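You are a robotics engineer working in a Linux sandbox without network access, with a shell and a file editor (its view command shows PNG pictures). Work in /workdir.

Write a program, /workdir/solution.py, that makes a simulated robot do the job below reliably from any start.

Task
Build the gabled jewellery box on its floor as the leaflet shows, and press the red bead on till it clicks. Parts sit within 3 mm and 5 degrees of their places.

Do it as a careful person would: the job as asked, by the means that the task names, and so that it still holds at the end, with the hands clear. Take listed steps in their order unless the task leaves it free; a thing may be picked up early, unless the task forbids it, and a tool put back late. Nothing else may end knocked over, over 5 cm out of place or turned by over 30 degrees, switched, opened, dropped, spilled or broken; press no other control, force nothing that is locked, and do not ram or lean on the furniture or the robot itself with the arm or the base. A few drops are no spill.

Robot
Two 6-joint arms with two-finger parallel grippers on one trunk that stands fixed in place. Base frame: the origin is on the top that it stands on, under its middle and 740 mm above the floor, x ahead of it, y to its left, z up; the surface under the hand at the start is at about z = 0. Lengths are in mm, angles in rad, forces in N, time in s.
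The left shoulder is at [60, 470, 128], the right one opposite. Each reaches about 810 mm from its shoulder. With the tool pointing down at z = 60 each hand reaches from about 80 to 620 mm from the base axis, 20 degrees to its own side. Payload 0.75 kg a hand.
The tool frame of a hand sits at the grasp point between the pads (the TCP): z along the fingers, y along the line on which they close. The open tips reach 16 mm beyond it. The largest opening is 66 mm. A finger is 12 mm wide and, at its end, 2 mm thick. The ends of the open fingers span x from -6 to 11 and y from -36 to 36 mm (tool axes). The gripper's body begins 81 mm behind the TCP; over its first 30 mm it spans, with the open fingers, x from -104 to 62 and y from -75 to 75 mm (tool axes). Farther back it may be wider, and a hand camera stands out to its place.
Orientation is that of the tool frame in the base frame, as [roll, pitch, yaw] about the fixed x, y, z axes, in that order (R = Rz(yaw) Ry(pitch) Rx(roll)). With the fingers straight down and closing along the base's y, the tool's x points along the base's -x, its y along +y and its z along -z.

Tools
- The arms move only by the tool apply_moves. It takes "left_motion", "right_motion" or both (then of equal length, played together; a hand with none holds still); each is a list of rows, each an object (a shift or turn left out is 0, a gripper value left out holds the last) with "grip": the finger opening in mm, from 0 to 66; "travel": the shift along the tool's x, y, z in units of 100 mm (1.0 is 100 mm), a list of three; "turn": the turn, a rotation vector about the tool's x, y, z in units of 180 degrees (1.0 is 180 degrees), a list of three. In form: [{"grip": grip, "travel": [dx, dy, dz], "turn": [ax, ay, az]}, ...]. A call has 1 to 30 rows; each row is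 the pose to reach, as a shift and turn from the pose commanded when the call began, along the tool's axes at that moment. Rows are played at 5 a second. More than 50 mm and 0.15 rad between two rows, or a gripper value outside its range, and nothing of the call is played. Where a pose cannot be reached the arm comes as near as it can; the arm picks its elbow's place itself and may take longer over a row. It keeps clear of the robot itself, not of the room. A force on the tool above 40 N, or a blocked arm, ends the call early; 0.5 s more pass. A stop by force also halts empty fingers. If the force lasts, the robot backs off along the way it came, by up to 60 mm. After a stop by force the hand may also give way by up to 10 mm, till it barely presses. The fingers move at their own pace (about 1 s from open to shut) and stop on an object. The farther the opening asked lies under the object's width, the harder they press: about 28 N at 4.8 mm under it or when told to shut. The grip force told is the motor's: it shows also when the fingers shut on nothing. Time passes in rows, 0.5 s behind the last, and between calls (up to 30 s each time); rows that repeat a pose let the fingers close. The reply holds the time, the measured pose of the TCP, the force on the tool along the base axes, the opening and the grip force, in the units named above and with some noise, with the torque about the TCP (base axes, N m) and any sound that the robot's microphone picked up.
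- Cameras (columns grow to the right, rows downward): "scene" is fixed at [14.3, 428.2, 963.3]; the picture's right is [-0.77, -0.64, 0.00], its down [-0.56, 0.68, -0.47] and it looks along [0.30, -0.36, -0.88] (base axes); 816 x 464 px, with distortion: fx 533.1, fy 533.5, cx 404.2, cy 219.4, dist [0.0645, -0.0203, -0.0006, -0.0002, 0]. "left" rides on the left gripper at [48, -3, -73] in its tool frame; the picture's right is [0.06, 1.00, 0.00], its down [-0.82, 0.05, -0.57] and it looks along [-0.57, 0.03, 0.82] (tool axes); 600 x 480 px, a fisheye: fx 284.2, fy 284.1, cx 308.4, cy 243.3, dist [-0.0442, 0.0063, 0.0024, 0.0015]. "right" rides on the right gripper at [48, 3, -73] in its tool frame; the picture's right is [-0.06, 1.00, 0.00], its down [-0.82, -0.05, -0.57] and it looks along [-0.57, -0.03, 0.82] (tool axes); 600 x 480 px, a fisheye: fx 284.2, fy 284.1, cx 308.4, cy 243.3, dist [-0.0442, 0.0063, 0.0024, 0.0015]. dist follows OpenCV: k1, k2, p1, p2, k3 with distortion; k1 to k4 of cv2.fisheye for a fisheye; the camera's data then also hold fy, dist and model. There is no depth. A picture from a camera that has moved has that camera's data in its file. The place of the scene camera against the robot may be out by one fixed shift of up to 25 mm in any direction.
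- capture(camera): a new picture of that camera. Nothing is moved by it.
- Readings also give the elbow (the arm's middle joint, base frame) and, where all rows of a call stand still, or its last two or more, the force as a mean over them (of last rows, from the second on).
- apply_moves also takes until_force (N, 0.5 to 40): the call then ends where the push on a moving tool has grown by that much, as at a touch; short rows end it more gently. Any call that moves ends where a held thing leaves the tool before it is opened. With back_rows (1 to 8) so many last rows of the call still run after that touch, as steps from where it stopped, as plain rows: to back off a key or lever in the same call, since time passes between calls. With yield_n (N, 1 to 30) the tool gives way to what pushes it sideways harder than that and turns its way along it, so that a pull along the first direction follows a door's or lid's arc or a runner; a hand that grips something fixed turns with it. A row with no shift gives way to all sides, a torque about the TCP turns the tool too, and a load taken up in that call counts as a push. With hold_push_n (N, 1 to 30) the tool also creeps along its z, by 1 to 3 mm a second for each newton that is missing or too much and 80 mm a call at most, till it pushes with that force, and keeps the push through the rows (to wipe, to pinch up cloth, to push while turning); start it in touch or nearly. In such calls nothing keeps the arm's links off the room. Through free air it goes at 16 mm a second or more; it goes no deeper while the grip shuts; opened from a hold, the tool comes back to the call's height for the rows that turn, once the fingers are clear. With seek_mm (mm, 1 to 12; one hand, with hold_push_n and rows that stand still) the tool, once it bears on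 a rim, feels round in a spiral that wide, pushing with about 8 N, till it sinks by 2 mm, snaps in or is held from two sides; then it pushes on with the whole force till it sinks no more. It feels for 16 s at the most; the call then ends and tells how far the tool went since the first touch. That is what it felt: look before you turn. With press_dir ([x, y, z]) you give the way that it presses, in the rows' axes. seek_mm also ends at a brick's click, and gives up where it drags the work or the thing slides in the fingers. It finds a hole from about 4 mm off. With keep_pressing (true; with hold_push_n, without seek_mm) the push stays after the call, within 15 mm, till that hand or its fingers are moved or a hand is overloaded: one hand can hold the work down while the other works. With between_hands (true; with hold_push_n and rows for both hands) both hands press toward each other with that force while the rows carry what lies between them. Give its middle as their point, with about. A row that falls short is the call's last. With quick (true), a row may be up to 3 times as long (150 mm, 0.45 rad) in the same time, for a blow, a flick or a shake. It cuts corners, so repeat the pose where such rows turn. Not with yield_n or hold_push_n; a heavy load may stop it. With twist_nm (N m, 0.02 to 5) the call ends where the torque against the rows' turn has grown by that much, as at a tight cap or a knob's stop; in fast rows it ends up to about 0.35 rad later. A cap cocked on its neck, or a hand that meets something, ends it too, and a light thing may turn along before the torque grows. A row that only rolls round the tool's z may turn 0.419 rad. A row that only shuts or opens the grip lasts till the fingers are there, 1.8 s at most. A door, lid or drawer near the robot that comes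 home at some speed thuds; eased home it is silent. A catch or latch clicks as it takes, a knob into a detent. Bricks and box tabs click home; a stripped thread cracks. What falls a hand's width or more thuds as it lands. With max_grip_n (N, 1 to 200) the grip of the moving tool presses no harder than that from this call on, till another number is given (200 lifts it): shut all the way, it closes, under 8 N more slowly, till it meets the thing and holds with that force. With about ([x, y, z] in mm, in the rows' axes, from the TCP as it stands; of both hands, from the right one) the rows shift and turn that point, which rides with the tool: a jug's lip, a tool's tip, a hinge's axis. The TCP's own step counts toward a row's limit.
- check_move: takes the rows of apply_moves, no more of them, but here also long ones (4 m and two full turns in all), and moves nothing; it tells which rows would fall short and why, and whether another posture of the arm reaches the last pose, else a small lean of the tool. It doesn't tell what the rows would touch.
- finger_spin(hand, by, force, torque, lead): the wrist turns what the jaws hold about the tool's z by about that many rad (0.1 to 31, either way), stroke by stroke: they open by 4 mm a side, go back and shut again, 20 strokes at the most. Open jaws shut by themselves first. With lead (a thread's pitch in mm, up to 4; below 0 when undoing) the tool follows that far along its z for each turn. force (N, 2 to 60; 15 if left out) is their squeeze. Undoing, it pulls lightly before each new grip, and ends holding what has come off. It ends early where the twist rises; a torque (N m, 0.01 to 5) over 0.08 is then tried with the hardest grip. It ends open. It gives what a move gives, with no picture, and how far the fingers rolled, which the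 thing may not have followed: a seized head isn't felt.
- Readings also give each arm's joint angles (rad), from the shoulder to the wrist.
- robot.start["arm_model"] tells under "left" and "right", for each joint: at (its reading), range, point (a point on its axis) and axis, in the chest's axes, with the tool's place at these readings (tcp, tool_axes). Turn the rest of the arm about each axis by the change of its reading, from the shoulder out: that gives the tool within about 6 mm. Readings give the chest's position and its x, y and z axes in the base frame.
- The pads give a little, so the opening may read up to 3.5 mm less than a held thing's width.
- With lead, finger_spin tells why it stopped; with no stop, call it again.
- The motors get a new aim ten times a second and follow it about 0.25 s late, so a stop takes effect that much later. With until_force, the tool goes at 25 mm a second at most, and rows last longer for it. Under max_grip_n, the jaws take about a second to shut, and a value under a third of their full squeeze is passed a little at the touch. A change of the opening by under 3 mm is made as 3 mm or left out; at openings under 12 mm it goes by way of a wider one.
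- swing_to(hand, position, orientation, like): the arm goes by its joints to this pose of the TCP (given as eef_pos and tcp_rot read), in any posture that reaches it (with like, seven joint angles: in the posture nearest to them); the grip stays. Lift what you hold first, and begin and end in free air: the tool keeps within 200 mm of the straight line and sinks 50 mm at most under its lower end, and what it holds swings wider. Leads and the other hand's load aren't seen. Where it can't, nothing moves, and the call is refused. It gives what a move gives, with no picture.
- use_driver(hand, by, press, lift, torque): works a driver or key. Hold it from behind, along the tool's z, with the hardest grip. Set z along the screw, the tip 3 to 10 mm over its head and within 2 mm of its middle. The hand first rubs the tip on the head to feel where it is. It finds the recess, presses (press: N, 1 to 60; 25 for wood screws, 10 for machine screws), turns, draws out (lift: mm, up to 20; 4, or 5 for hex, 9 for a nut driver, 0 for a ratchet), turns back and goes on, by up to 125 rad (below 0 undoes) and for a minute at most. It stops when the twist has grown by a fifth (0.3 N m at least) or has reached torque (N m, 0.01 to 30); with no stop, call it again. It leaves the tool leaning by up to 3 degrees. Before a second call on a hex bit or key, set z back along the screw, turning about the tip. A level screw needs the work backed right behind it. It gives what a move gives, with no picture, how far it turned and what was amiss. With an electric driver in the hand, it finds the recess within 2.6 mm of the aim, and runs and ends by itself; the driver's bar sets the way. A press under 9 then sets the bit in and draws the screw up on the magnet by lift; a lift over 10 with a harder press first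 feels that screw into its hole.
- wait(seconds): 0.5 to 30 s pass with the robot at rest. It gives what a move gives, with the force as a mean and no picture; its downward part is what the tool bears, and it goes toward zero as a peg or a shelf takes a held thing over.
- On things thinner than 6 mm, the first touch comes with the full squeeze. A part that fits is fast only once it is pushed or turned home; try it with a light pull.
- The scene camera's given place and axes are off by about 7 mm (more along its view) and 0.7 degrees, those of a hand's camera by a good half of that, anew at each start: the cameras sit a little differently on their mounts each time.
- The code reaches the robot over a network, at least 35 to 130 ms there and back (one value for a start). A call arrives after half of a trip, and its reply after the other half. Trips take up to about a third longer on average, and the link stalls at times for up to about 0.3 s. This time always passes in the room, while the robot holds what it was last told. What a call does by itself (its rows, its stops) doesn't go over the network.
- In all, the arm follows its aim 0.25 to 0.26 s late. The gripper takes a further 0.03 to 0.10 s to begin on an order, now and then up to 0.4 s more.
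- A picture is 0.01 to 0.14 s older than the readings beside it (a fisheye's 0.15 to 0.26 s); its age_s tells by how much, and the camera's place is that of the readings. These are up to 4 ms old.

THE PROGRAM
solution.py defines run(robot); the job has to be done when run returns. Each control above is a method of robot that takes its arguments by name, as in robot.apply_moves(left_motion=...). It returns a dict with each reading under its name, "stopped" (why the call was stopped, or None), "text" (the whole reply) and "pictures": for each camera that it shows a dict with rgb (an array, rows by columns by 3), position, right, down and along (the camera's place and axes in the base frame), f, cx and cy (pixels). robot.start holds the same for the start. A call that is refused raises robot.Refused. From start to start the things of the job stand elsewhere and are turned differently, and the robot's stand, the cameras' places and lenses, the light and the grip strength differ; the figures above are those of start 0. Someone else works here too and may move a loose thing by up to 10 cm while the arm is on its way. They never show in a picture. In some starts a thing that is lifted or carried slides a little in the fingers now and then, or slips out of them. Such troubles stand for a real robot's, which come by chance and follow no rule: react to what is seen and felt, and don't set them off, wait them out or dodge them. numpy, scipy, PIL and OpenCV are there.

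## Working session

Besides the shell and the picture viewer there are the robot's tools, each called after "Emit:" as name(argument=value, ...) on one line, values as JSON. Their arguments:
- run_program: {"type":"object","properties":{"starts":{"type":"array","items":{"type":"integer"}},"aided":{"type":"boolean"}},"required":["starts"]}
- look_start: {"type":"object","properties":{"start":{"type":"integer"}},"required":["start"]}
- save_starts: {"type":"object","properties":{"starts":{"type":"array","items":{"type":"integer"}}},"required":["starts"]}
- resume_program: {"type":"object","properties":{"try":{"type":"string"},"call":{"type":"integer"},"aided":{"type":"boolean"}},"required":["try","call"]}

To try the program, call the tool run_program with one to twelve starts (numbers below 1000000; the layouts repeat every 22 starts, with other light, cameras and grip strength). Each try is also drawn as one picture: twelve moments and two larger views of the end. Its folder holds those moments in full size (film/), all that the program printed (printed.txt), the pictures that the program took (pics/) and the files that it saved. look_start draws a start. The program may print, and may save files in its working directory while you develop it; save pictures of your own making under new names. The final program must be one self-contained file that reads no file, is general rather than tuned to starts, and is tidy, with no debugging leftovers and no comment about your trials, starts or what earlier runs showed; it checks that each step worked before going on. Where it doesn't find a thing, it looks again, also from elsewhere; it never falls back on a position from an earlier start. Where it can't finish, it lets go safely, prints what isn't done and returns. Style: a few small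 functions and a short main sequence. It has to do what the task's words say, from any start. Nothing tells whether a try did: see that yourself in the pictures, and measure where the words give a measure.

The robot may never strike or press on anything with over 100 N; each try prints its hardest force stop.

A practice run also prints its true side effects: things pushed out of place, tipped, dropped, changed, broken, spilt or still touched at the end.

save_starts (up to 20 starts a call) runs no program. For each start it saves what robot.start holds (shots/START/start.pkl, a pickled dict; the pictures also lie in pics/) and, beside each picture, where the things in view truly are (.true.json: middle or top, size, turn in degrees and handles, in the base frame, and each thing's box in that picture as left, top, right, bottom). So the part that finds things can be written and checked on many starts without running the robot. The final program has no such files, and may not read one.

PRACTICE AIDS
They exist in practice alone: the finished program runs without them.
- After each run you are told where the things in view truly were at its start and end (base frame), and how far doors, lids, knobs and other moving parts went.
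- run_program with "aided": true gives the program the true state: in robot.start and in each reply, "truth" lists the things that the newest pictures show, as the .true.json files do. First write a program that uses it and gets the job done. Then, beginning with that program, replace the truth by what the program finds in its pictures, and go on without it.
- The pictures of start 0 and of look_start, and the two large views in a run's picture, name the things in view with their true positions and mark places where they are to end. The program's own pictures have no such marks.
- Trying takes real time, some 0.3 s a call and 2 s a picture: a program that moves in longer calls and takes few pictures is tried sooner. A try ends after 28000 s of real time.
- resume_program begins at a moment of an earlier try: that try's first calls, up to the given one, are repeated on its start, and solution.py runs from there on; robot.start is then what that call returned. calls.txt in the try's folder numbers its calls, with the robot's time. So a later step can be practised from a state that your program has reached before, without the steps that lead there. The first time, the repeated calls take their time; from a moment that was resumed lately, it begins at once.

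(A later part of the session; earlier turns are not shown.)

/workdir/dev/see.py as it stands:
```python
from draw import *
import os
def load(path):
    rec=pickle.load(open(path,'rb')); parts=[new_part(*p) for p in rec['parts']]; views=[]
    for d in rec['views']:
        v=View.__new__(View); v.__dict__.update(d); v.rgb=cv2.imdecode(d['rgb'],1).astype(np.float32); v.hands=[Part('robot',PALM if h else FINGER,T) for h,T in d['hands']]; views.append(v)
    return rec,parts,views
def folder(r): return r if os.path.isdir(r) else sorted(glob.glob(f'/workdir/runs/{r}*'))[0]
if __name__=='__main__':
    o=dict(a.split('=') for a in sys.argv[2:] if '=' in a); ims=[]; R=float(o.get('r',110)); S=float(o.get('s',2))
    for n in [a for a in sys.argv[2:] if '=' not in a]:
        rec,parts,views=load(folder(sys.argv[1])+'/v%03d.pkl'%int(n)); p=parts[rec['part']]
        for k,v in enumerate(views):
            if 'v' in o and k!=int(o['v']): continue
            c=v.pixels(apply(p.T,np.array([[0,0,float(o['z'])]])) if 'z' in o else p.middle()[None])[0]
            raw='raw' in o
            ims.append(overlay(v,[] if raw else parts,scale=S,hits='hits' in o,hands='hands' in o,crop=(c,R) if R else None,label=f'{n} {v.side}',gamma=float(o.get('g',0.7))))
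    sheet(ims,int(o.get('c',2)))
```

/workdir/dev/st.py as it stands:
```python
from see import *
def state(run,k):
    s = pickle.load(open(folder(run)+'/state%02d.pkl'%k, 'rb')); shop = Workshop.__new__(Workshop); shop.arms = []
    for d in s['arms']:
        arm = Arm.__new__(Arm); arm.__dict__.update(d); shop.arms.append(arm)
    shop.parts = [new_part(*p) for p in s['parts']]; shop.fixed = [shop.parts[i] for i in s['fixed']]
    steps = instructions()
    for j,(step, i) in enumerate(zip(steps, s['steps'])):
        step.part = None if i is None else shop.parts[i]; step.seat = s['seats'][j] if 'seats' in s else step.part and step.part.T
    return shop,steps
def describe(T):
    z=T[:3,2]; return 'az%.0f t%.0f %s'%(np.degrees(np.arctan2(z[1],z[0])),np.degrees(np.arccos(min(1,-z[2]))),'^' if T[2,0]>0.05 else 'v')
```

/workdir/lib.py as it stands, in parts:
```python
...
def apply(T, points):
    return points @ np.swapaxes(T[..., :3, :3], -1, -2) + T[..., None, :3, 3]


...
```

Emit:
run_program(starts=[1,2,3,5,6,12])

```text
start 1: the program ran to its end; ended at 2387 s after 1631 calls; force stops 0; side effects: none; picture: runs/030_start1/film.png
truly, at the start (base frame, mm): grooved post middle [434.0, 312.0, 60.0], turned -90.0 degrees; grooved post middle [376.0, 312.0, 60.0], turned -90.0 degrees; grooved post middle [318.0, 312.0, 60.0], turned -90.0 degrees; grooved post middle [260.0, 312.0, 60.0], turned -90.0 degrees; long wall middle [264.0, -275.0, 50.0], turned -90.0 degrees; short wall middle [264.0, -422.0, 50.0], turned -90.0 degrees; long wall middle [206.0, -275.0, 50.0], turned -90.0 degrees; short wall middle [206.0, -422.0, 50.0], turned -90.0 degrees; ring insert middle [380.0, -235.0, 38.0], turned 8.0 degrees; eaves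 frame middle [412.0, 170.0, 24.0], turned -90.0 degrees; pointed gable middle [334.0, -422.0, 45.0], turned -90.0 degrees; pointed gable middle [409.0, -422.0, 45.0], turned -90.0 degrees; roof panel middle [303.0, 170.0, 25.0], turned -90.0 degrees; roof panel middle [215.0, 170.0, 25.0], turned -90.0 degrees; ridge beam middle [150.0, -131.0, 20.0], turned -31.0 degrees; ridge bead middle [105.0, 198.0, 8.0], turned -140.0 degrees
truly, at the end (base frame, mm): grooved post middle [383.0, 15.0, 65.0], turned 0.0 degrees; grooved post middle [250.0, -169.0, 20.0], turned -116.0 degrees; grooved post middle [443.0, -161.0, 20.0], turned -99.0 degrees; grooved post middle [231.0, 33.0, 20.0], turned 102.0 degrees; long wall middle [385.0, -70.0, 65.0], turned -89.0 degrees; short wall middle [340.0, 17.0, 65.0], turned -3.0 degrees; long wall middle [241.0, -64.0, 19.0], turned -92.0 degrees; short wall middle [344.0, -180.0, 26.0], turned 1.0 degrees; ring insert middle [340.0, -69.0, 54.0], turned 90.0 degrees; eaves frame middle [280.0, -84.0, 63.0], turned -85.0 degrees; pointed gable middle [334.0, -422.0, 45.0], turned -90.0 degrees; pointed gable middle [409.0, -422.0, 45.0], turned -90.0 degrees; roof panel middle [303.0, 170.0, 25.0], turned -90.0 degrees; roof panel middle [215.0, 170.0, 25.0], turned -90.0 degrees; ridge beam middle [147.0, -130.0, 19.0], turned -34.0 degrees; ridge bead middle [105.0, 198.0, 8.0], turned -140.0 degrees
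56 post Trouble('stopped (left hand): the held thing left the tool; the comman
113 post Lost('the post is not where it was')
172 post Lost('the post is not where it was')
758 frame Trouble('stopped (left hand): the held thing left the tool; the comman
1232 frame Trouble('the frame does not go in')
1316 frame Lost('the frame is not where it was')
1381 frame Trouble('no clear way for the right arm')
1442 frame Lost('the frame is not where it was')
1486 frame Trouble('no frame within reach')
1529 frame Trouble('no frame within reach')
1586 frame Lost('the frame is not where it was')
FAILED 1630 Trouble('the frame is not in')

start 2: the program ran to its end; ended at 636 s after 487 calls; force stops 0; side effects: none; picture: runs/030_start2/film.png
truly, at the start (base frame, mm): grooved post middle [434.0, 312.0, 60.0], turned -90.0 degrees; grooved post middle [376.0, 312.0, 60.0], turned -90.0 degrees; grooved post middle [318.0, 312.0, 60.0], turned -90.0 degrees; grooved post middle [260.0, 312.0, 60.0], turned -90.0 degrees; long wall middle [264.0, -275.0, 50.0], turned -90.0 degrees; short wall middle [264.0, -422.0, 50.0], turned -90.0 degrees; long wall middle [206.0, -275.0, 50.0], turned -90.0 degrees; short wall middle [206.0, -422.0, 50.0], turned -90.0 degrees; ring insert middle [416.0, -275.0, 38.0], turned -90.0 degrees; eaves frame middle [412.0, 170.0, 24.0], turned -90.0 degrees; pointed gable middle [334.0, -422.0, 45.0], turned -90.0 degrees; pointed gable middle [409.0, -422.0, 45.0], turned -90.0 degrees; roof panel middle [303.0, 170.0, 25.0], turned -90.0 degrees; roof panel middle [198.0, 184.0, 25.0], turned 100.0 degrees; ridge beam middle [167.0, -72.0, 21.0], turned -54.0 degrees; ridge bead middle [253.0, 23.0, 20.0], turned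 99.0 degrees
truly, at the end (base frame, mm): grooved post middle [299.0, 10.0, 64.0], turned 90.0 degrees; grooved post middle [381.0, 9.0, 64.0], turned 0.0 degrees; grooved post middle [298.0, -150.0, 64.0], turned 180.0 degrees; grooved post middle [380.0, -151.0, 64.0], turned -90.0 degrees; long wall middle [380.0, -72.0, 66.0], turned -91.0 degrees; short wall middle [340.0, 9.0, 66.0], turned 0.0 degrees; long wall middle [299.0, -70.0, 66.0], turned -90.0 degrees; short wall middle [315.0, -194.0, 24.0], turned 9.0 degrees; ring insert middle [416.0, -275.0, 38.0], turned -90.0 degrees; eaves frame middle [412.0, 170.0, 24.0], turned -90.0 degrees; pointed gable middle [334.0, -422.0, 45.0], turned -90.0 degrees; pointed gable middle [409.0, -422.0, 45.0], turned -90.0 degrees; roof panel middle [303.0, 170.0, 25.0], turned -90.0 degrees; roof panel middle [198.0, 184.0, 25.0], turned 100.0 degrees; ridge beam middle [166.0, -72.0, 21.0], turned -54.0 degrees; ridge bead middle [253.0, 23.0, 20.0], turned 99.0 degrees
426 short wall Trouble('stopped (right hand): the held thing left the tool; the comma
486 short wall Trouble('no short wall within reach')
486 short wall Trouble('no short wall within reach')
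486 short wall Trouble('no short wall within reach')
486 short wall Trouble('no short wall within reach')
486 short wall Trouble('no short wall within reach')
486 short wall Trouble('no short wall within reach')
486 short wall Trouble('no short wall within reach')
FAILED 486 Trouble('the short wall is not in')

start 3: the program ran to its end; ended at 1130 s after 863 calls; force stops 0; side effects: none; picture: runs/030_start3/film.png
truly, at the start (base frame, mm): grooved post middle [434.0, 312.0, 60.0], turned -90.0 degrees; grooved post middle [376.0, 312.0, 60.0], turned -90.0 degrees; grooved post middle [318.0, 312.0, 60.0], turned -90.0 degrees; grooved post middle [260.0, 312.0, 60.0], turned -90.0 degrees; long wall middle [264.0, -275.0, 50.0], turned -90.0 degrees; short wall middle [264.0, -422.0, 50.0], turned -90.0 degrees; long wall middle [206.0, -275.0, 50.0], turned -90.0 degrees; short wall middle [206.0, -422.0, 50.0], turned -90.0 degrees; ring insert middle [384.0, -286.0, 38.0], turned 25.0 degrees; eaves frame middle [412.0, 170.0, 24.0], turned -90.0 degrees; pointed gable middle [334.0, -422.0, 45.0], turned -90.0 degrees; pointed gable middle [409.0, -422.0, 45.0], turned -90.0 degrees; roof panel middle [303.0, 170.0, 25.0], turned -90.0 degrees; roof panel middle [148.0, 235.0, 22.0], turned 10.0 degrees; ridge beam middle [173.0, -29.0, 22.0], turned 167.0 degrees; ridge bead middle [133.0, 68.0, 8.0], turned 86.0 degrees
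truly, at the end (base frame, mm): grooved post middle [298.0, 10.0, 64.0], turned 90.0 degrees; grooved post middle [380.0, -150.0, 64.0], turned -91.0 degrees; grooved post middle [297.0, -150.0, 64.0], turned -177.0 degrees; long wall middle [298.0, -71.0, 66.0], turned -90.0 degrees; short wall middle [338.0, -150.0, 66.0], turned 0.0 degrees; eaves frame middle [338.0, -71.0, 116.0], turned -90.0 degrees; pointed gable middle [338.0, -9.0, 138.0], turned -180.0 degrees; pointed gable middle [338.0, -133.0, 138.0], turned -180.0 degrees; roof panel middle [373.0, -71.0, 143.0], turned 90.0 degrees; roof panel middle [304.0, -71.0, 143.0], turned -90.0 degrees; ridge beam middle [171.0, -29.0, 22.0], turned 167.0 degrees; ridge bead middle [133.0, 68.0, 8.0], turned 86.0 degrees; jewellery kit board middle [324.0, -70.0, 12.0], turned -90.0 degrees; jewellery box floor middle [339.0, -70.0, 20.0], turned -90.0 degrees; jewellery kit leaflet middle [593.0, -57.0, 133.0], turned -88.0 degrees
658 gable Trouble('no clear way for the right arm')
659 gable Trouble('no clear way for the right arm')
854 beam Trouble('no clear way for the right arm')
855 beam Trouble('no clear way for the right arm')
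856 beam Trouble('no clear way for the right arm')
857 beam Trouble('no clear way for the right arm')
858 beam Trouble('no clear way for the right arm')
859 beam Trouble('no clear way for the right arm')
860 beam Trouble('no clear way for the right arm')
861 beam Trouble('no clear way for the right arm')
FAILED 861 Trouble('the beam is not in')

start 5: the program ran to its end; ended at 1215 s after 930 calls; force stops 0; side effects: none; picture: runs/030_start5/film.png
truly, at the start (base frame, mm): grooved post middle [434.0, 312.0, 60.0], turned -90.0 degrees; grooved post middle [376.0, 312.0, 60.0], turned -90.0 degrees; grooved post middle [318.0, 312.0, 60.0], turned -90.0 degrees; grooved post middle [260.0, 312.0, 60.0], turned -90.0 degrees; long wall middle [264.0, -275.0, 50.0], turned -90.0 degrees; short wall middle [264.0, -422.0, 50.0], turned -90.0 degrees; long wall middle [206.0, -275.0, 50.0], turned -90.0 degrees; short wall middle [206.0, -422.0, 50.0], turned -90.0 degrees; ring insert middle [394.0, -281.0, 38.0], turned 28.0 degrees; eaves frame middle [412.0, 170.0, 24.0], turned -90.0 degrees; pointed gable middle [334.0, -422.0, 45.0], turned -90.0 degrees; pointed gable middle [409.0, -422.0, 45.0], turned -90.0 degrees; roof panel middle [303.0, 170.0, 25.0], turned -90.0 degrees; roof panel middle [154.0, 212.0, 22.0], turned -118.0 degrees; ridge beam middle [186.0, -6.0, 23.0], turned -29.0 degrees; ridge bead middle [219.0, 339.0, 20.0], turned -80.0 degrees
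truly, at the end (base frame, mm): grooved post middle [299.0, 10.0, 64.0], turned 89.0 degrees; grooved post middle [381.0, 10.0, 64.0], turned 2.0 degrees; grooved post middle [298.0, -150.0, 64.0], turned -178.0 degrees; short wall middle [340.0, 10.0, 66.0], turned 0.0 degrees; long wall middle [298.0, -70.0, 66.0], turned -91.0 degrees; eaves frame middle [339.0, -70.0, 116.0], turned -90.0 degrees; pointed gable middle [339.0, -8.0, 137.0], turned 180.0 degrees; roof panel middle [374.0, -71.0, 143.0], turned 90.0 degrees; roof panel middle [305.0, -70.0, 143.0], turned -90.0 degrees; ridge beam middle [340.0, -71.0, 170.0], turned -90.0 degrees; ridge bead middle [340.0, -71.0, 179.0], turned -53.0 degrees; jewellery box floor middle [339.0, -70.0, 20.0], turned -90.0 degrees; jewellery kit board middle [324.0, -70.0, 12.0], turned -90.0 degrees; jewellery kit leaflet middle [591.0, -86.0, 133.0], turned -90.0 degrees
596 gable Trouble('the gable has moved')
643 gable Trouble('no clear way for the right arm')
644 gable Trouble('no clear way for the right arm')
841 beam Trouble('no clear way for the right arm')
done 928 1215.2

start 6: the program ran to its end; ended at 1156 s after 936 calls; force stops 0; side effects: none; picture: runs/030_start6/film.png
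truly, at the start (base frame, mm): grooved post middle [434.0, 312.0, 60.0], turned -90.0 degrees; grooved post middle [376.0, 312.0, 60.0], turned -90.0 degrees; grooved post middle [318.0, 312.0, 60.0], turned -90.0 degrees; grooved post middle [260.0, 312.0, 60.0], turned -90.0 degrees; long wall middle [264.0, -275.0, 50.0], turned -90.0 degrees; short wall middle [264.0, -422.0, 50.0], turned -90.0 degrees; long wall middle [206.0, -275.0, 50.0], turned -90.0 degrees; short wall middle [206.0, -422.0, 50.0], turned -90.0 degrees; ring insert middle [385.0, -255.0, 38.0], turned 105.0 degrees; eaves frame middle [412.0, 170.0, 24.0], turned -90.0 degrees; pointed gable middle [334.0, -422.0, 45.0], turned -90.0 degrees; pointed gable middle [409.0, -422.0, 45.0], turned -90.0 degrees; roof panel middle [303.0, 170.0, 25.0], turned -90.0 degrees; roof panel middle [123.0, 65.0, 18.0], turned -102.0 degrees; ridge beam middle [153.0, -183.0, 17.0], turned 76.0 degrees; ridge bead middle [249.0, 107.0, 20.0], turned 20.0 degrees
truly, at the end (base frame, mm): grooved post middle [298.0, 10.0, 64.0], turned 89.0 degrees; grooved post middle [297.0, -150.0, 64.0], turned 179.0 degrees; grooved post middle [379.0, -150.0, 64.0], turned -90.0 degrees; long wall middle [298.0, -71.0, 66.0], turned -90.0 degrees; short wall middle [338.0, -151.0, 66.0], turned 0.0 degrees; eaves frame middle [338.0, -71.0, 116.0], turned -90.0 degrees; pointed gable middle [338.0, -133.0, 137.0], turned 0.0 degrees; pointed gable middle [339.0, -9.0, 137.0], turned 180.0 degrees; roof panel middle [304.0, -71.0, 143.0], turned -90.0 degrees; roof panel middle [373.0, -71.0, 143.0], turned 90.0 degrees; ridge beam middle [338.0, -71.0, 170.0], turned 90.0 degrees; ridge bead middle [338.0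, -71.0, 179.0], turned -67.0 degrees; jewellery box floor middle [339.0, -70.0, 20.0], turned -90.0 degrees; jewellery kit board middle [324.0, -70.0, 12.0], turned -90.0 degrees; jewellery kit leaflet middle [599.0, -57.0, 133.0], turned -89.0 degrees
done 934 1155.6

start 12: the program ran to its end; ended at 1264 s after 959 calls; force stops 0; side effects: jewel knob is still touched; picture: runs/030_start12/film.png
truly, at the start (base frame, mm): grooved post middle [484.0, 312.0, 60.0], turned -90.0 degrees; grooved post middle [426.0, 312.0, 60.0], turned -90.0 degrees; grooved post middle [368.0, 312.0, 60.0], turned -90.0 degrees; grooved post middle [310.0, 312.0, 60.0], turned -90.0 degrees; long wall middle [314.0, -275.0, 50.0], turned -90.0 degrees; short wall middle [314.0, -422.0, 50.0], turned -90.0 degrees; long wall middle [256.0, -275.0, 50.0], turned -90.0 degrees; short wall middle [256.0, -422.0, 50.0], turned -90.0 degrees; ring insert middle [423.0, -275.0, 38.0], turned 29.0 degrees; eaves frame middle [462.0, 170.0, 24.0], turned -90.0 degrees; pointed gable middle [384.0, -422.0, 45.0], turned -90.0 degrees; pointed gable middle [459.0, -422.0, 45.0], turned -90.0 degrees; roof panel middle [353.0, 170.0, 25.0], turned -90.0 degrees; roof panel middle [262.0, 59.0, 25.0], turned -88.0 degrees; ridge beam middle [203.0, -40.0, 11.0], turned -90.0 degrees; ridge bead middle [181.0, 232.0, 8.0], turned -76.0 degrees
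truly, at the end (base frame, mm): grooved post middle [348.0, 9.0, 64.0], turned 90.0 degrees; grooved post middle [430.0, 10.0, 64.0], turned 4.0 degrees; grooved post middle [349.0, -151.0, 64.0], turned -180.0 degrees; short wall middle [389.0, 9.0, 66.0], turned 0.0 degrees; long wall middle [348.0, -71.0, 66.0], turned -89.0 degrees; eaves frame middle [389.0, -71.0, 116.0], turned -90.0 degrees; pointed gable middle [389.0, -9.0, 137.0], turned -179.0 degrees; roof panel middle [424.0, -71.0, 143.0], turned 90.0 degrees; roof panel middle [355.0, -72.0, 143.0], turned -90.0 degrees; ridge beam middle [390.0, -72.0, 170.0], turned -90.0 degrees; ridge bead middle [388.0, -71.0, 244.0], turned -106.0 degrees; jewellery box floor middle [389.0, -70.0, 20.0], turned -90.0 degrees; jewellery kit board middle [374.0, -70.0, 12.0], turned -90.0 degrees; jewellery kit leaflet middle [643.0, -103.0, 133.0], turned -89.0 degrees
904 bead Lost('the bead is not where it was')
911 bead Lost('the bead is not where it was')
918 bead Lost('the bead is not where it was')
925 bead Lost('the bead is not where it was')
932 bead Lost('the bead is not where it was')
939 bead Lost('the bead is not where it was')
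946 bead Lost('the bead is not where it was')
953 bead Lost('the bead is not where it was')
FAILED 955 Trouble('the bead is not in')
```

```bash
cd /workdir
for s in 1 2; do grep -B7 -A1 "left the tool; the commanded pose is now the measured one') " runs/030_start$s/log.txt | cut -c1-190; echo; done; grep -h -o -E "heard[^|]*" runs/030*/log.txt | sort | uniq -c; grep -h "^ *[0-9]* *[0-9]* found" runs/030_start[12]/log.txt | cut -c1-250
```

```text
  47   100     grip l 28 gap 27.9 moved [-0.0 0.3 0.9][-0.0 -0.1 0.0]
  50   104   v002 post q0.69 d2.0/0.7  0.68/0.4
  51   105     slide l miss [0.5 0.7 0.1][0.1 0.0 0.0] F [1 2 2] gap 27.9
  52   106     slide l miss [-0.2 -0.1 -0.1][-0.2 0.1 0.4] F [0 2 3] gap 27.9
  53   107     grip l 0 gap 15.2 moved [-0.4 -0.5 -1.1][-0.0 0.0 -0.1]
  54   108     slide l miss [-0.3 0.3 1.0][0.2 -0.4 -0.2] F [-0 0 -4] gap 15.2
  56   112    >> swing_to stopped (left hand): the held thing left the tool; the commanded pose is now the measured one heard: thud | stopped (left hand): the held thing left the tool; the c
  56   112 TROUBLE Trouble('stopped (left hand): the held thing left the tool; the commanded pose is now the measured one') [92 199 215] [-89 -408 273]
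  57   112     grip l 0 gap 0.0 moved [-6.2 3.6 -1.0][0.1 0.4 -0.2]
--
 750  1023     grip l 28 gap 27.9 moved [0.1 -0.0 -0.5][0.2 0.2 -0.1]
 753  1026   v115 frame q0.81 d1.0/0.2  0.78/0.9
 754  1027     slide l miss [-1.0 0.8 -0.5][-0.2 0.0 -0.1] F [2 0 2] gap 27.9
 755  1028     slide l miss [1.7 1.8 0.4][0.3 -0.3 0.4] F [2 0 3] gap 27.9
 756  1029     grip l 0 gap 15.2 moved [-0.0 0.0 -0.9][-0.0 0.2 -0.1]
 757  1030     slide l miss [-1.2 0.9 -0.9][0.3 0.0 0.1] F [0 0 -5] gap 15.2
 758  1032    >> swing_to stopped (left hand): the held thing left the tool; the commanded pose is now the measured one heard: thud | stopped (left hand): the held thing left the tool; the c
 758  1032 TROUBLE Trouble('stopped (left hand): the held thing left the tool; the commanded pose is now the measured one') [71 248 188] [-91 -409 268]
 759  1032     grip l 0 gap 0.0 moved [-0.1 -0.3 -0.0][-0.2 0.1 0.1]

 418   524     grip r 17 gap 17.2 moved [0.4 0.3 1.7][0.2 -0.1 0.1]
 421   528   v078 short wall q0.75 d1.4/0.8  0.73/0.5
 422   530     slide r miss [1.1 -0.9 1.4][-0.0 0.0 0.0] F [1 0 3] gap 17.2
 423   530     slide r miss [-0.5 0.3 -0.7][-0.0 0.1 -0.2] F [1 0 3] gap 17.2
 424   532     grip r 0 gap 4.2 moved [-0.1 -0.3 -0.6][-0.2 -0.1 0.3]
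 425   533     slide r miss [-1.3 0.4 0.0][0.2 0.1 -0.3] F [-1 0 -4] gap 4.2
 426   535    >> swing_to stopped (right hand): the held thing left the tool; the commanded pose is now the measured one stopped (right hand): the held thing left the tool; the commanded pos
 426   535 TROUBLE Trouble('stopped (right hand): the held thing left the tool; the commanded pose is now the measured one') [-90 554 268] [-15 -142 187]
 427   536     grip r 0 gap 0.0 moved [-0.6 -1.3 -0.2][-0.2 0.0 -0.2]

      2 heard: snap
      1 heard: thud
      2 heard: thud 
  46    69 found 1 frame[73 240 24][-0.0 -0.0 1.0] insert[41 -165 38][-0.0 -0.0 1.0] panel[-124 240 25][0.0 -0.0 1.0] panel[-36 240 25][-0.0 -0.0 1.0] beam[-189 -62 20][-0.1 -0.0 1.0] bead[-234 268 11][-0.0 0.0 1.0] missing [] cpu 118
 101   168 found 3 post[115 173 36][0.8 -0.6 -0.1] missing [] cpu 151
 159   283 found 5 post[114 173 32][0.8 -0.6 0.1] missing [] cpu 198
 209   390 found 7 post[115 172 37][0.8 -0.6 -0.1] missing [] cpu 242
 806  1092 found 116 frame[97 239 24][-0.0 0.0 1.0] missing [] cpu 379
1361  1910 found 240 frame[-114 -20 38][-0.1 0.0 1.0] missing [] cpu 552
1486  2112 found 257  missing ['frame'] cpu 616
1529  2192 found 258  missing ['frame'] cpu 645
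1572  2272 found 259 frame[-59 -13 63][-0.5 0.0 0.9] missing [] cpu 676
1630  2387 found 261  missing ['frame'] cpu 722
  46    74 found 1 frame[73 240 24][-0.0 -0.0 1.0] insert[77 -205 38][-0.0 -0.0 1.0] panel[-36 240 25][-0.0 0.0 1.0] panel[-141 254 25][-0.0 -0.0 1.0] beam[-172 -2 22][-0.2 0.0 1.0] bead[-86 93 23][-0.0 0.0 1.0] missing [] cpu 117
 472   596 found 79 short wall[-24 -124 24][-0.2 1.0 0.2] missing [] cpu 192
```

View /workdir/runs/030_start2/film.png

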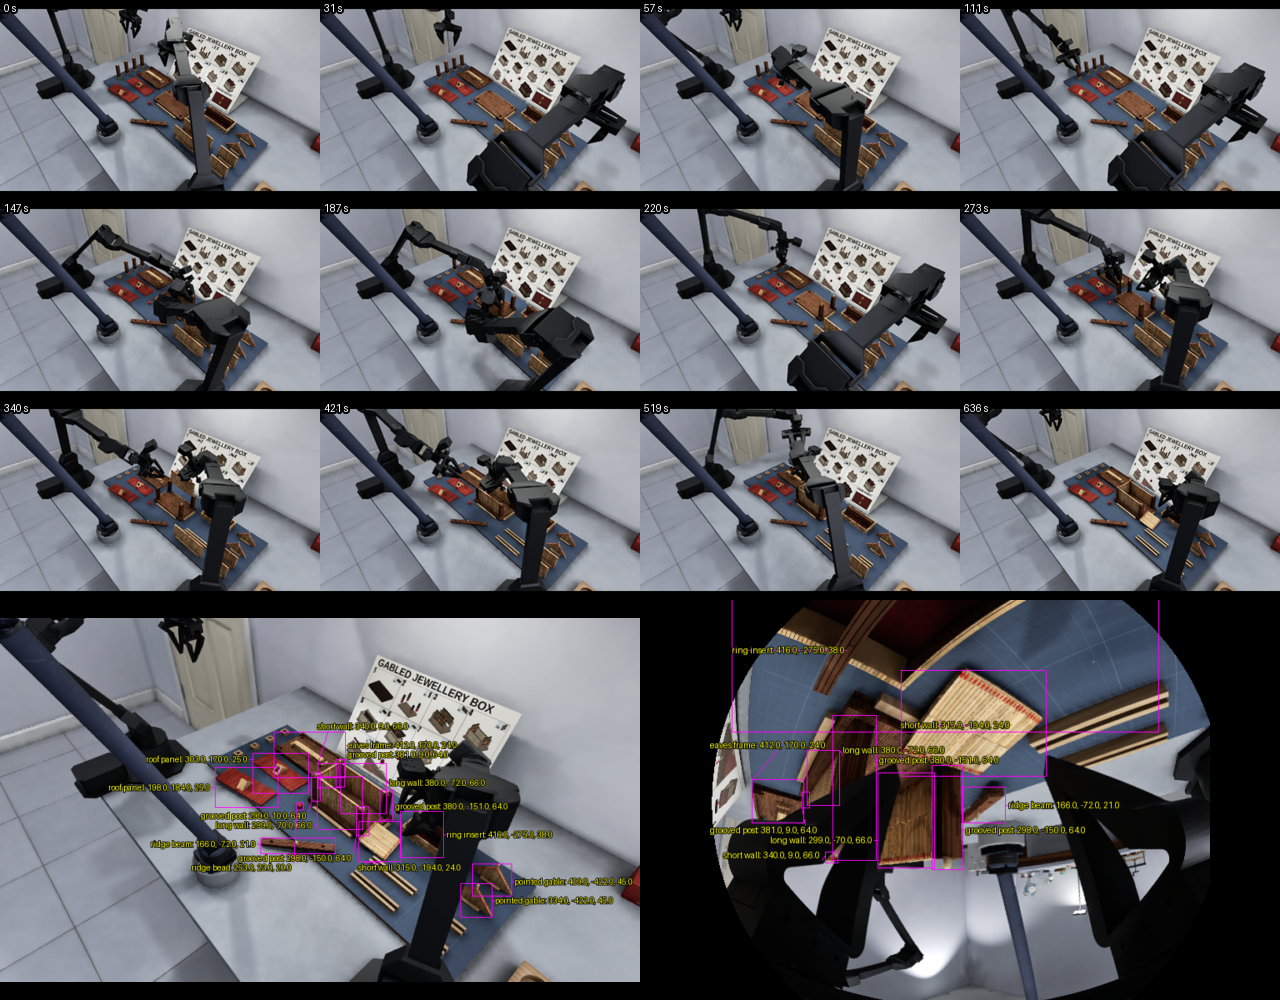

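```bash
cd /workdir
W=120 dev/lg 030_start1 9 9 | sed -n '5,48p'; W=120 dev/lg 030_start1 8 8 | tail -12
```

```text
758 >> swing_to stopped (left hand): the held thing left the tool; the commanded pose is now the measured one heard: thu
758 TROUBLE Trouble('stopped (left hand): the held thing left the tool; the commanded pose is now the measured one') [71
806 found 116 frame[97 239 24][-0.0 0.0 1.0] missing [] cpu 379
818 v117 INSPECT q0.79 [97.3 238.9 24.5] [-0.00 0.00 1.00] gain 84890/0 cpu 389
818 TAKE frame left [97 239 13] az-96 t40 -> [0 0 104] az-90 t40 cost 0.00 cpu 389
822 v118 q0.81 d0.9/0.4  0.80/0.6
832 v119 q0.61 d0.6/0.6 [-3.1 -2.3 25.7][0.2 -0.7 -0.5] 0.54/0.7 0.56/0.6
836 v120 q0.61 d0.0/0.1 [6.0 0.7 20.3][-0.7 -0.4 0.9] 0.57/0.7 0.54/0.6
840 v121 q0.60 d0.2/0.1 [-0.1 -0.7 11.2][-0.1 0.0 -0.1] 0.55/0.8 0.55/0.3
844 v122 q0.61 d0.3/0.1 [0.6 -0.2 3.7][-0.2 0.1 -0.2] 0.56/1.1 0.60/0.2
848 v123 q0.60 d0.3/0.4 [-0.2 -1.3 3.4][-0.2 0.4 -0.0] 0.53/0.9 0.62/0.4
852 v124 q0.64 d0.4/0.4 [-1.1 1.6 2.5][0.3 0.7 -0.1] 0.57/0.7 0.63/0.6
856 v125 q0.62 d0.1/0.2 [0.1 0.4 4.5][0.5 0.6 -0.1] 0.60/0.9 0.59/0.4
857 sink [-0.0 -0.0 -9.5] F [2 -2 4]
860 v126 q0.61 d0.8/3.4 [-0.4 0.0 -1.5][3.3 0.9 -0.0] 0.55/1.1 0.63/0.6
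861 stir [0.1 0.6 -0.5] F [-0 1 5]
864 v127 q0.59 d0.3/0.7 [-0.5 0.4 -1.7][3.6 0.4 -0.1] 0.52/1.1 0.60/0.4
865 stir [0.1 0.2 -0.5] F [0 1 5]
868 v128 q0.58 d0.2/0.1 [-0.6 0.2 -1.6][3.7 0.3 -0.3] 0.50/1.1 0.60/0.5
869 stir [0.3 0.4 -0.5] F [-0 -0 4]
872 v129 q0.60 d0.1/0.2 [-0.4 -0.1 -1.7][3.7 0.4 -0.4] 0.52/1.2 0.63/0.3
876 v130 q0.56 d0.5/0.9 [0.6 1.6 4.4][3.8 0.3 -0.0] 0.45/1.1 0.63/0.5
880 v131 q0.61 d0.6/0.1 [0.0 0.8 3.3][1.1 0.1 0.0] 0.55/0.7 0.64/0.4
884 v132 q0.66 d0.2/0.2 [-0.4 0.5 4.9][0.2 -0.1 0.3] 0.64/0.7 0.63/0.4
885 sink [-0.0 -0.0 -9.9] F [2 -1 5]
888 v133 q0.53 d2.6/3.7 [-0.9 1.4 -1.6][3.5 0.4 0.2] 0.41/3.5 0.62/1.4
889 stir [0.5 -0.8 -0.5] F [-1 2 5]
892 v134 q0.59 d1.4/0.7 [-0.7 -1.7 -1.8][3.8 0.1 0.1] 0.50/1.0 0.66/0.3
893 stir [0.4 2.3 -0.5] F [-1 1 3]
896 v135 q0.57 d0.3/0.4 [-0.6 -0.2 -1.8][3.8 -0.0 -0.1] 0.45/0.9 0.67/0.3
897 stir [0.3 0.8 -0.5] F [-1 1 4]
900 v136 q0.57 d0.2/0.1 [-0.5 0.9 -1.6][3.8 0.0 -0.2] 0.46/0.9 0.65/0.5
904 v137 q0.55 d0.7/0.7 [0.2 0.3 4.2][4.0 -0.1 0.2] 0.43/1.0 0.65/0.6
908 v138 q0.60 d0.4/0.2 [-0.8 0.8 3.7][1.1 0.1 -0.0] 0.52/1.0 0.65/0.3
912 v139 q0.61 d0.2/0.2 [0.7 -0.0 3.4][0.1 0.0 -0.2] 0.56/0.8 0.63/0.4
913 sink [-0.0 -0.0 -8.4] F [1 -2 4]
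916 v140 q0.51 d2.2/3.3 [0.1 1.2 -0.6][3.0 0.3 0.0] 0.36/3.9 0.64/1.2
917 stir [-0.4 -0.6 -0.5] F [2 -1 4]
920 v141 q0.56 d0.7/1.0 [0.2 -0.3 -1.8][3.8 0.0 -0.2] 0.46/0.9 0.64/0.5
921 stir [-0.5 0.9 -0.5] F [-1 1 5]
924 v142 q0.59 d0.2/0.3 [-0.0 0.0 -1.9][3.8 -0.0 -0.3] 0.51/1.1 0.65/0.3
925 stir [-0.3 0.6 -0.5] F [3 -3 5]
928 v143 q0.59 d0.1/0.0 [-0.3 0.2 -1.9][3.7 0.1 -0.3] 0.50/1.1 0.65/0.2
932 v144 q0.55 d1.1/1.2 [-0.1 1.2 3.1][3.4 -0.0 -0.4] 0.44/0.9 0.65/0.4
711 v107 q0.84 d0.2/0.1 [0.4 -0.2 -13.8][0.5 -0.4 0.4] 0.84/0.3 0.74/0.9
712 sink [-0.3 0.1 -16.0] F [0 0 3]
715 v108 q0.74 d0.6/0.2 [0.1 -0.2 -28.9][0.4 -0.5 0.2] 0.85/0.8 0.70/0.8
716 sink [-0.1 0.2 -16.0] F [1 2 2]
719 v109 q0.79 d0.2/0.1 [0.2 -0.4 -44.8][0.6 -0.6 0.1] 0.81/0.7 0.69/0.9
720 sink [-0.2 0.3 -16.0] F [0 1 2]
723 v110 q0.61 d0.2/0.3 [-0.1 -1.7 -61.8][0.7 -0.5 0.1] 0.65/0.5 0.69/0.8
724 sink [0.1 1.1 -16.0] F [0 1 2]
727 v111 q0.46 d0.3/0.0 [0.6 -1.1 -77.1][0.8 -0.6 -0.1] 0.55/0.6 0.70/0.9
728 sink [-0.4 0.7 -7.4] F [1 2 6]
731 v112 q0.35 d2.2/1.6 [2.2 0.1 -85.0][2.5 -1.4 -0.0] 0.17/0.3 0.71/0.7
736 v113 q0.55 d1.1/0.4 [0.7 -0.4 -82.3][-0.3 0.3 -0.0] 0.63/0.5 0.71/0.7
```

View /workdir/runs/030_start1/film.png

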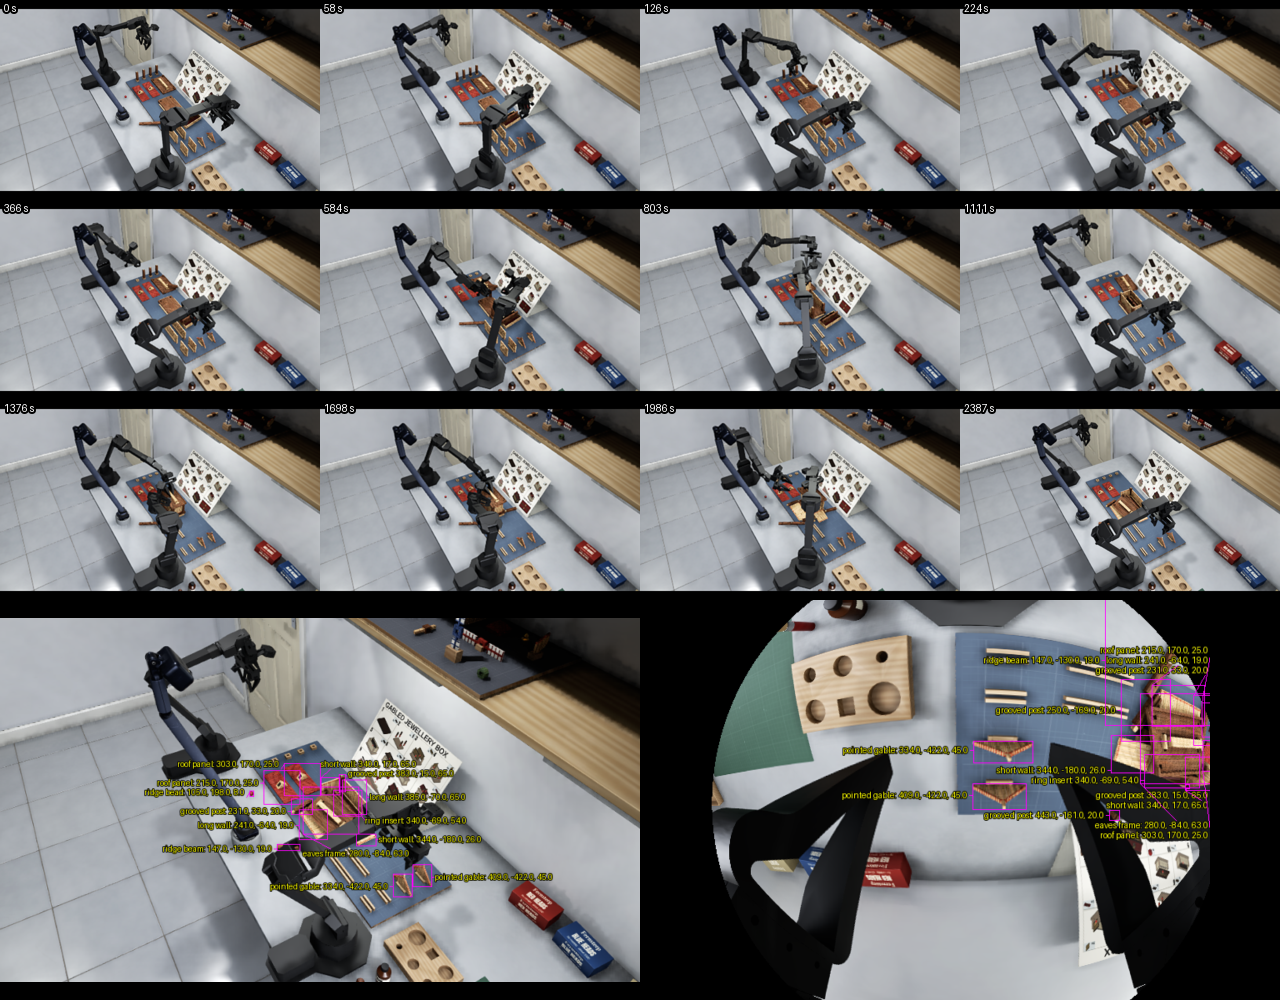

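```bash
cd /workdir/dev; export OMP_NUM_THREADS=1; python3 - <<'E'
from st import *
for n in (113,119,125,127,132,139):
    rec,parts,views=load(folder('030_start1')+'/v%03d.pkl'%n)
    print(n,[ (apply(parts[i].T,np.array([[0,0,80.]]))[0].round(1).tolist()) for i in rec['supports']])
shop,steps=state('030_start1',9)
for s in steps[:9]: print(s.kind,s.part.T[:3,3].round(1),np.degrees(Rotation.from_matrix(s.part.T[:3,:3]).as_euler('xyz')).round(1))
E
python3 see.py 030_start1 113 125 127 r=170 s=1.7 c=3 g=0.6 raw=1
```

```text
113 [[41.1, -80.2, 108.1], [-41.1, -80.4, 108.1], [40.8, 79.8, 108.0], [-41.5, 78.8, 108.0]]
119 [[40.9, -80.0, 108.0], [-41.3, -80.3, 108.1], [40.9, 80.3, 108.0], [-41.6, 78.4, 108.0]]
125 [[40.9, -80.0, 108.0], [-41.4, -80.3, 108.1], [40.9, 80.3, 108.0], [-41.6, 78.4, 108.0]]
127 [[40.9, -80.0, 108.0], [-41.4, -80.3, 108.1], [40.9, 80.3, 108.0], [-41.6, 78.4, 108.0]]
132 [[40.9, -80.0, 108.0], [-41.3, -80.4, 108.1], [40.9, 80.3, 108.0], [-41.6, 78.4, 108.0]]
139 [[40.9, -80.0, 108.0], [-41.4, -80.4, 108.1], [40.9, 80.3, 108.0], [-41.7, 78.4, 108.0]]
post [ 41.1 -80.1  28.1] [ 0.   0.  -0.5]
post [-41.1 -80.3  28.1] [ -0.   0. -89.]
post [40.7 79.9 28. ] [ 0.  -0.1 89.5]
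post [-41.4  78.8  28. ] [  -0.     0.  -179.7]
long wall [42.1  0.2 27.7] [ 0.1 -0.1 -0.1]
long wall [-40.1  -0.9  27.9] [ 0.  -0.4 -0.8]
short wall [ 0.7 79.4 28.1] [-0.3 -0.3 91. ]
short wall [  0.4 -80.8  28.1] [-0.1  0.3 89. ]
insert [ 0.5 -0.8 28.7] [-0.3  0.3 -0. ]
```

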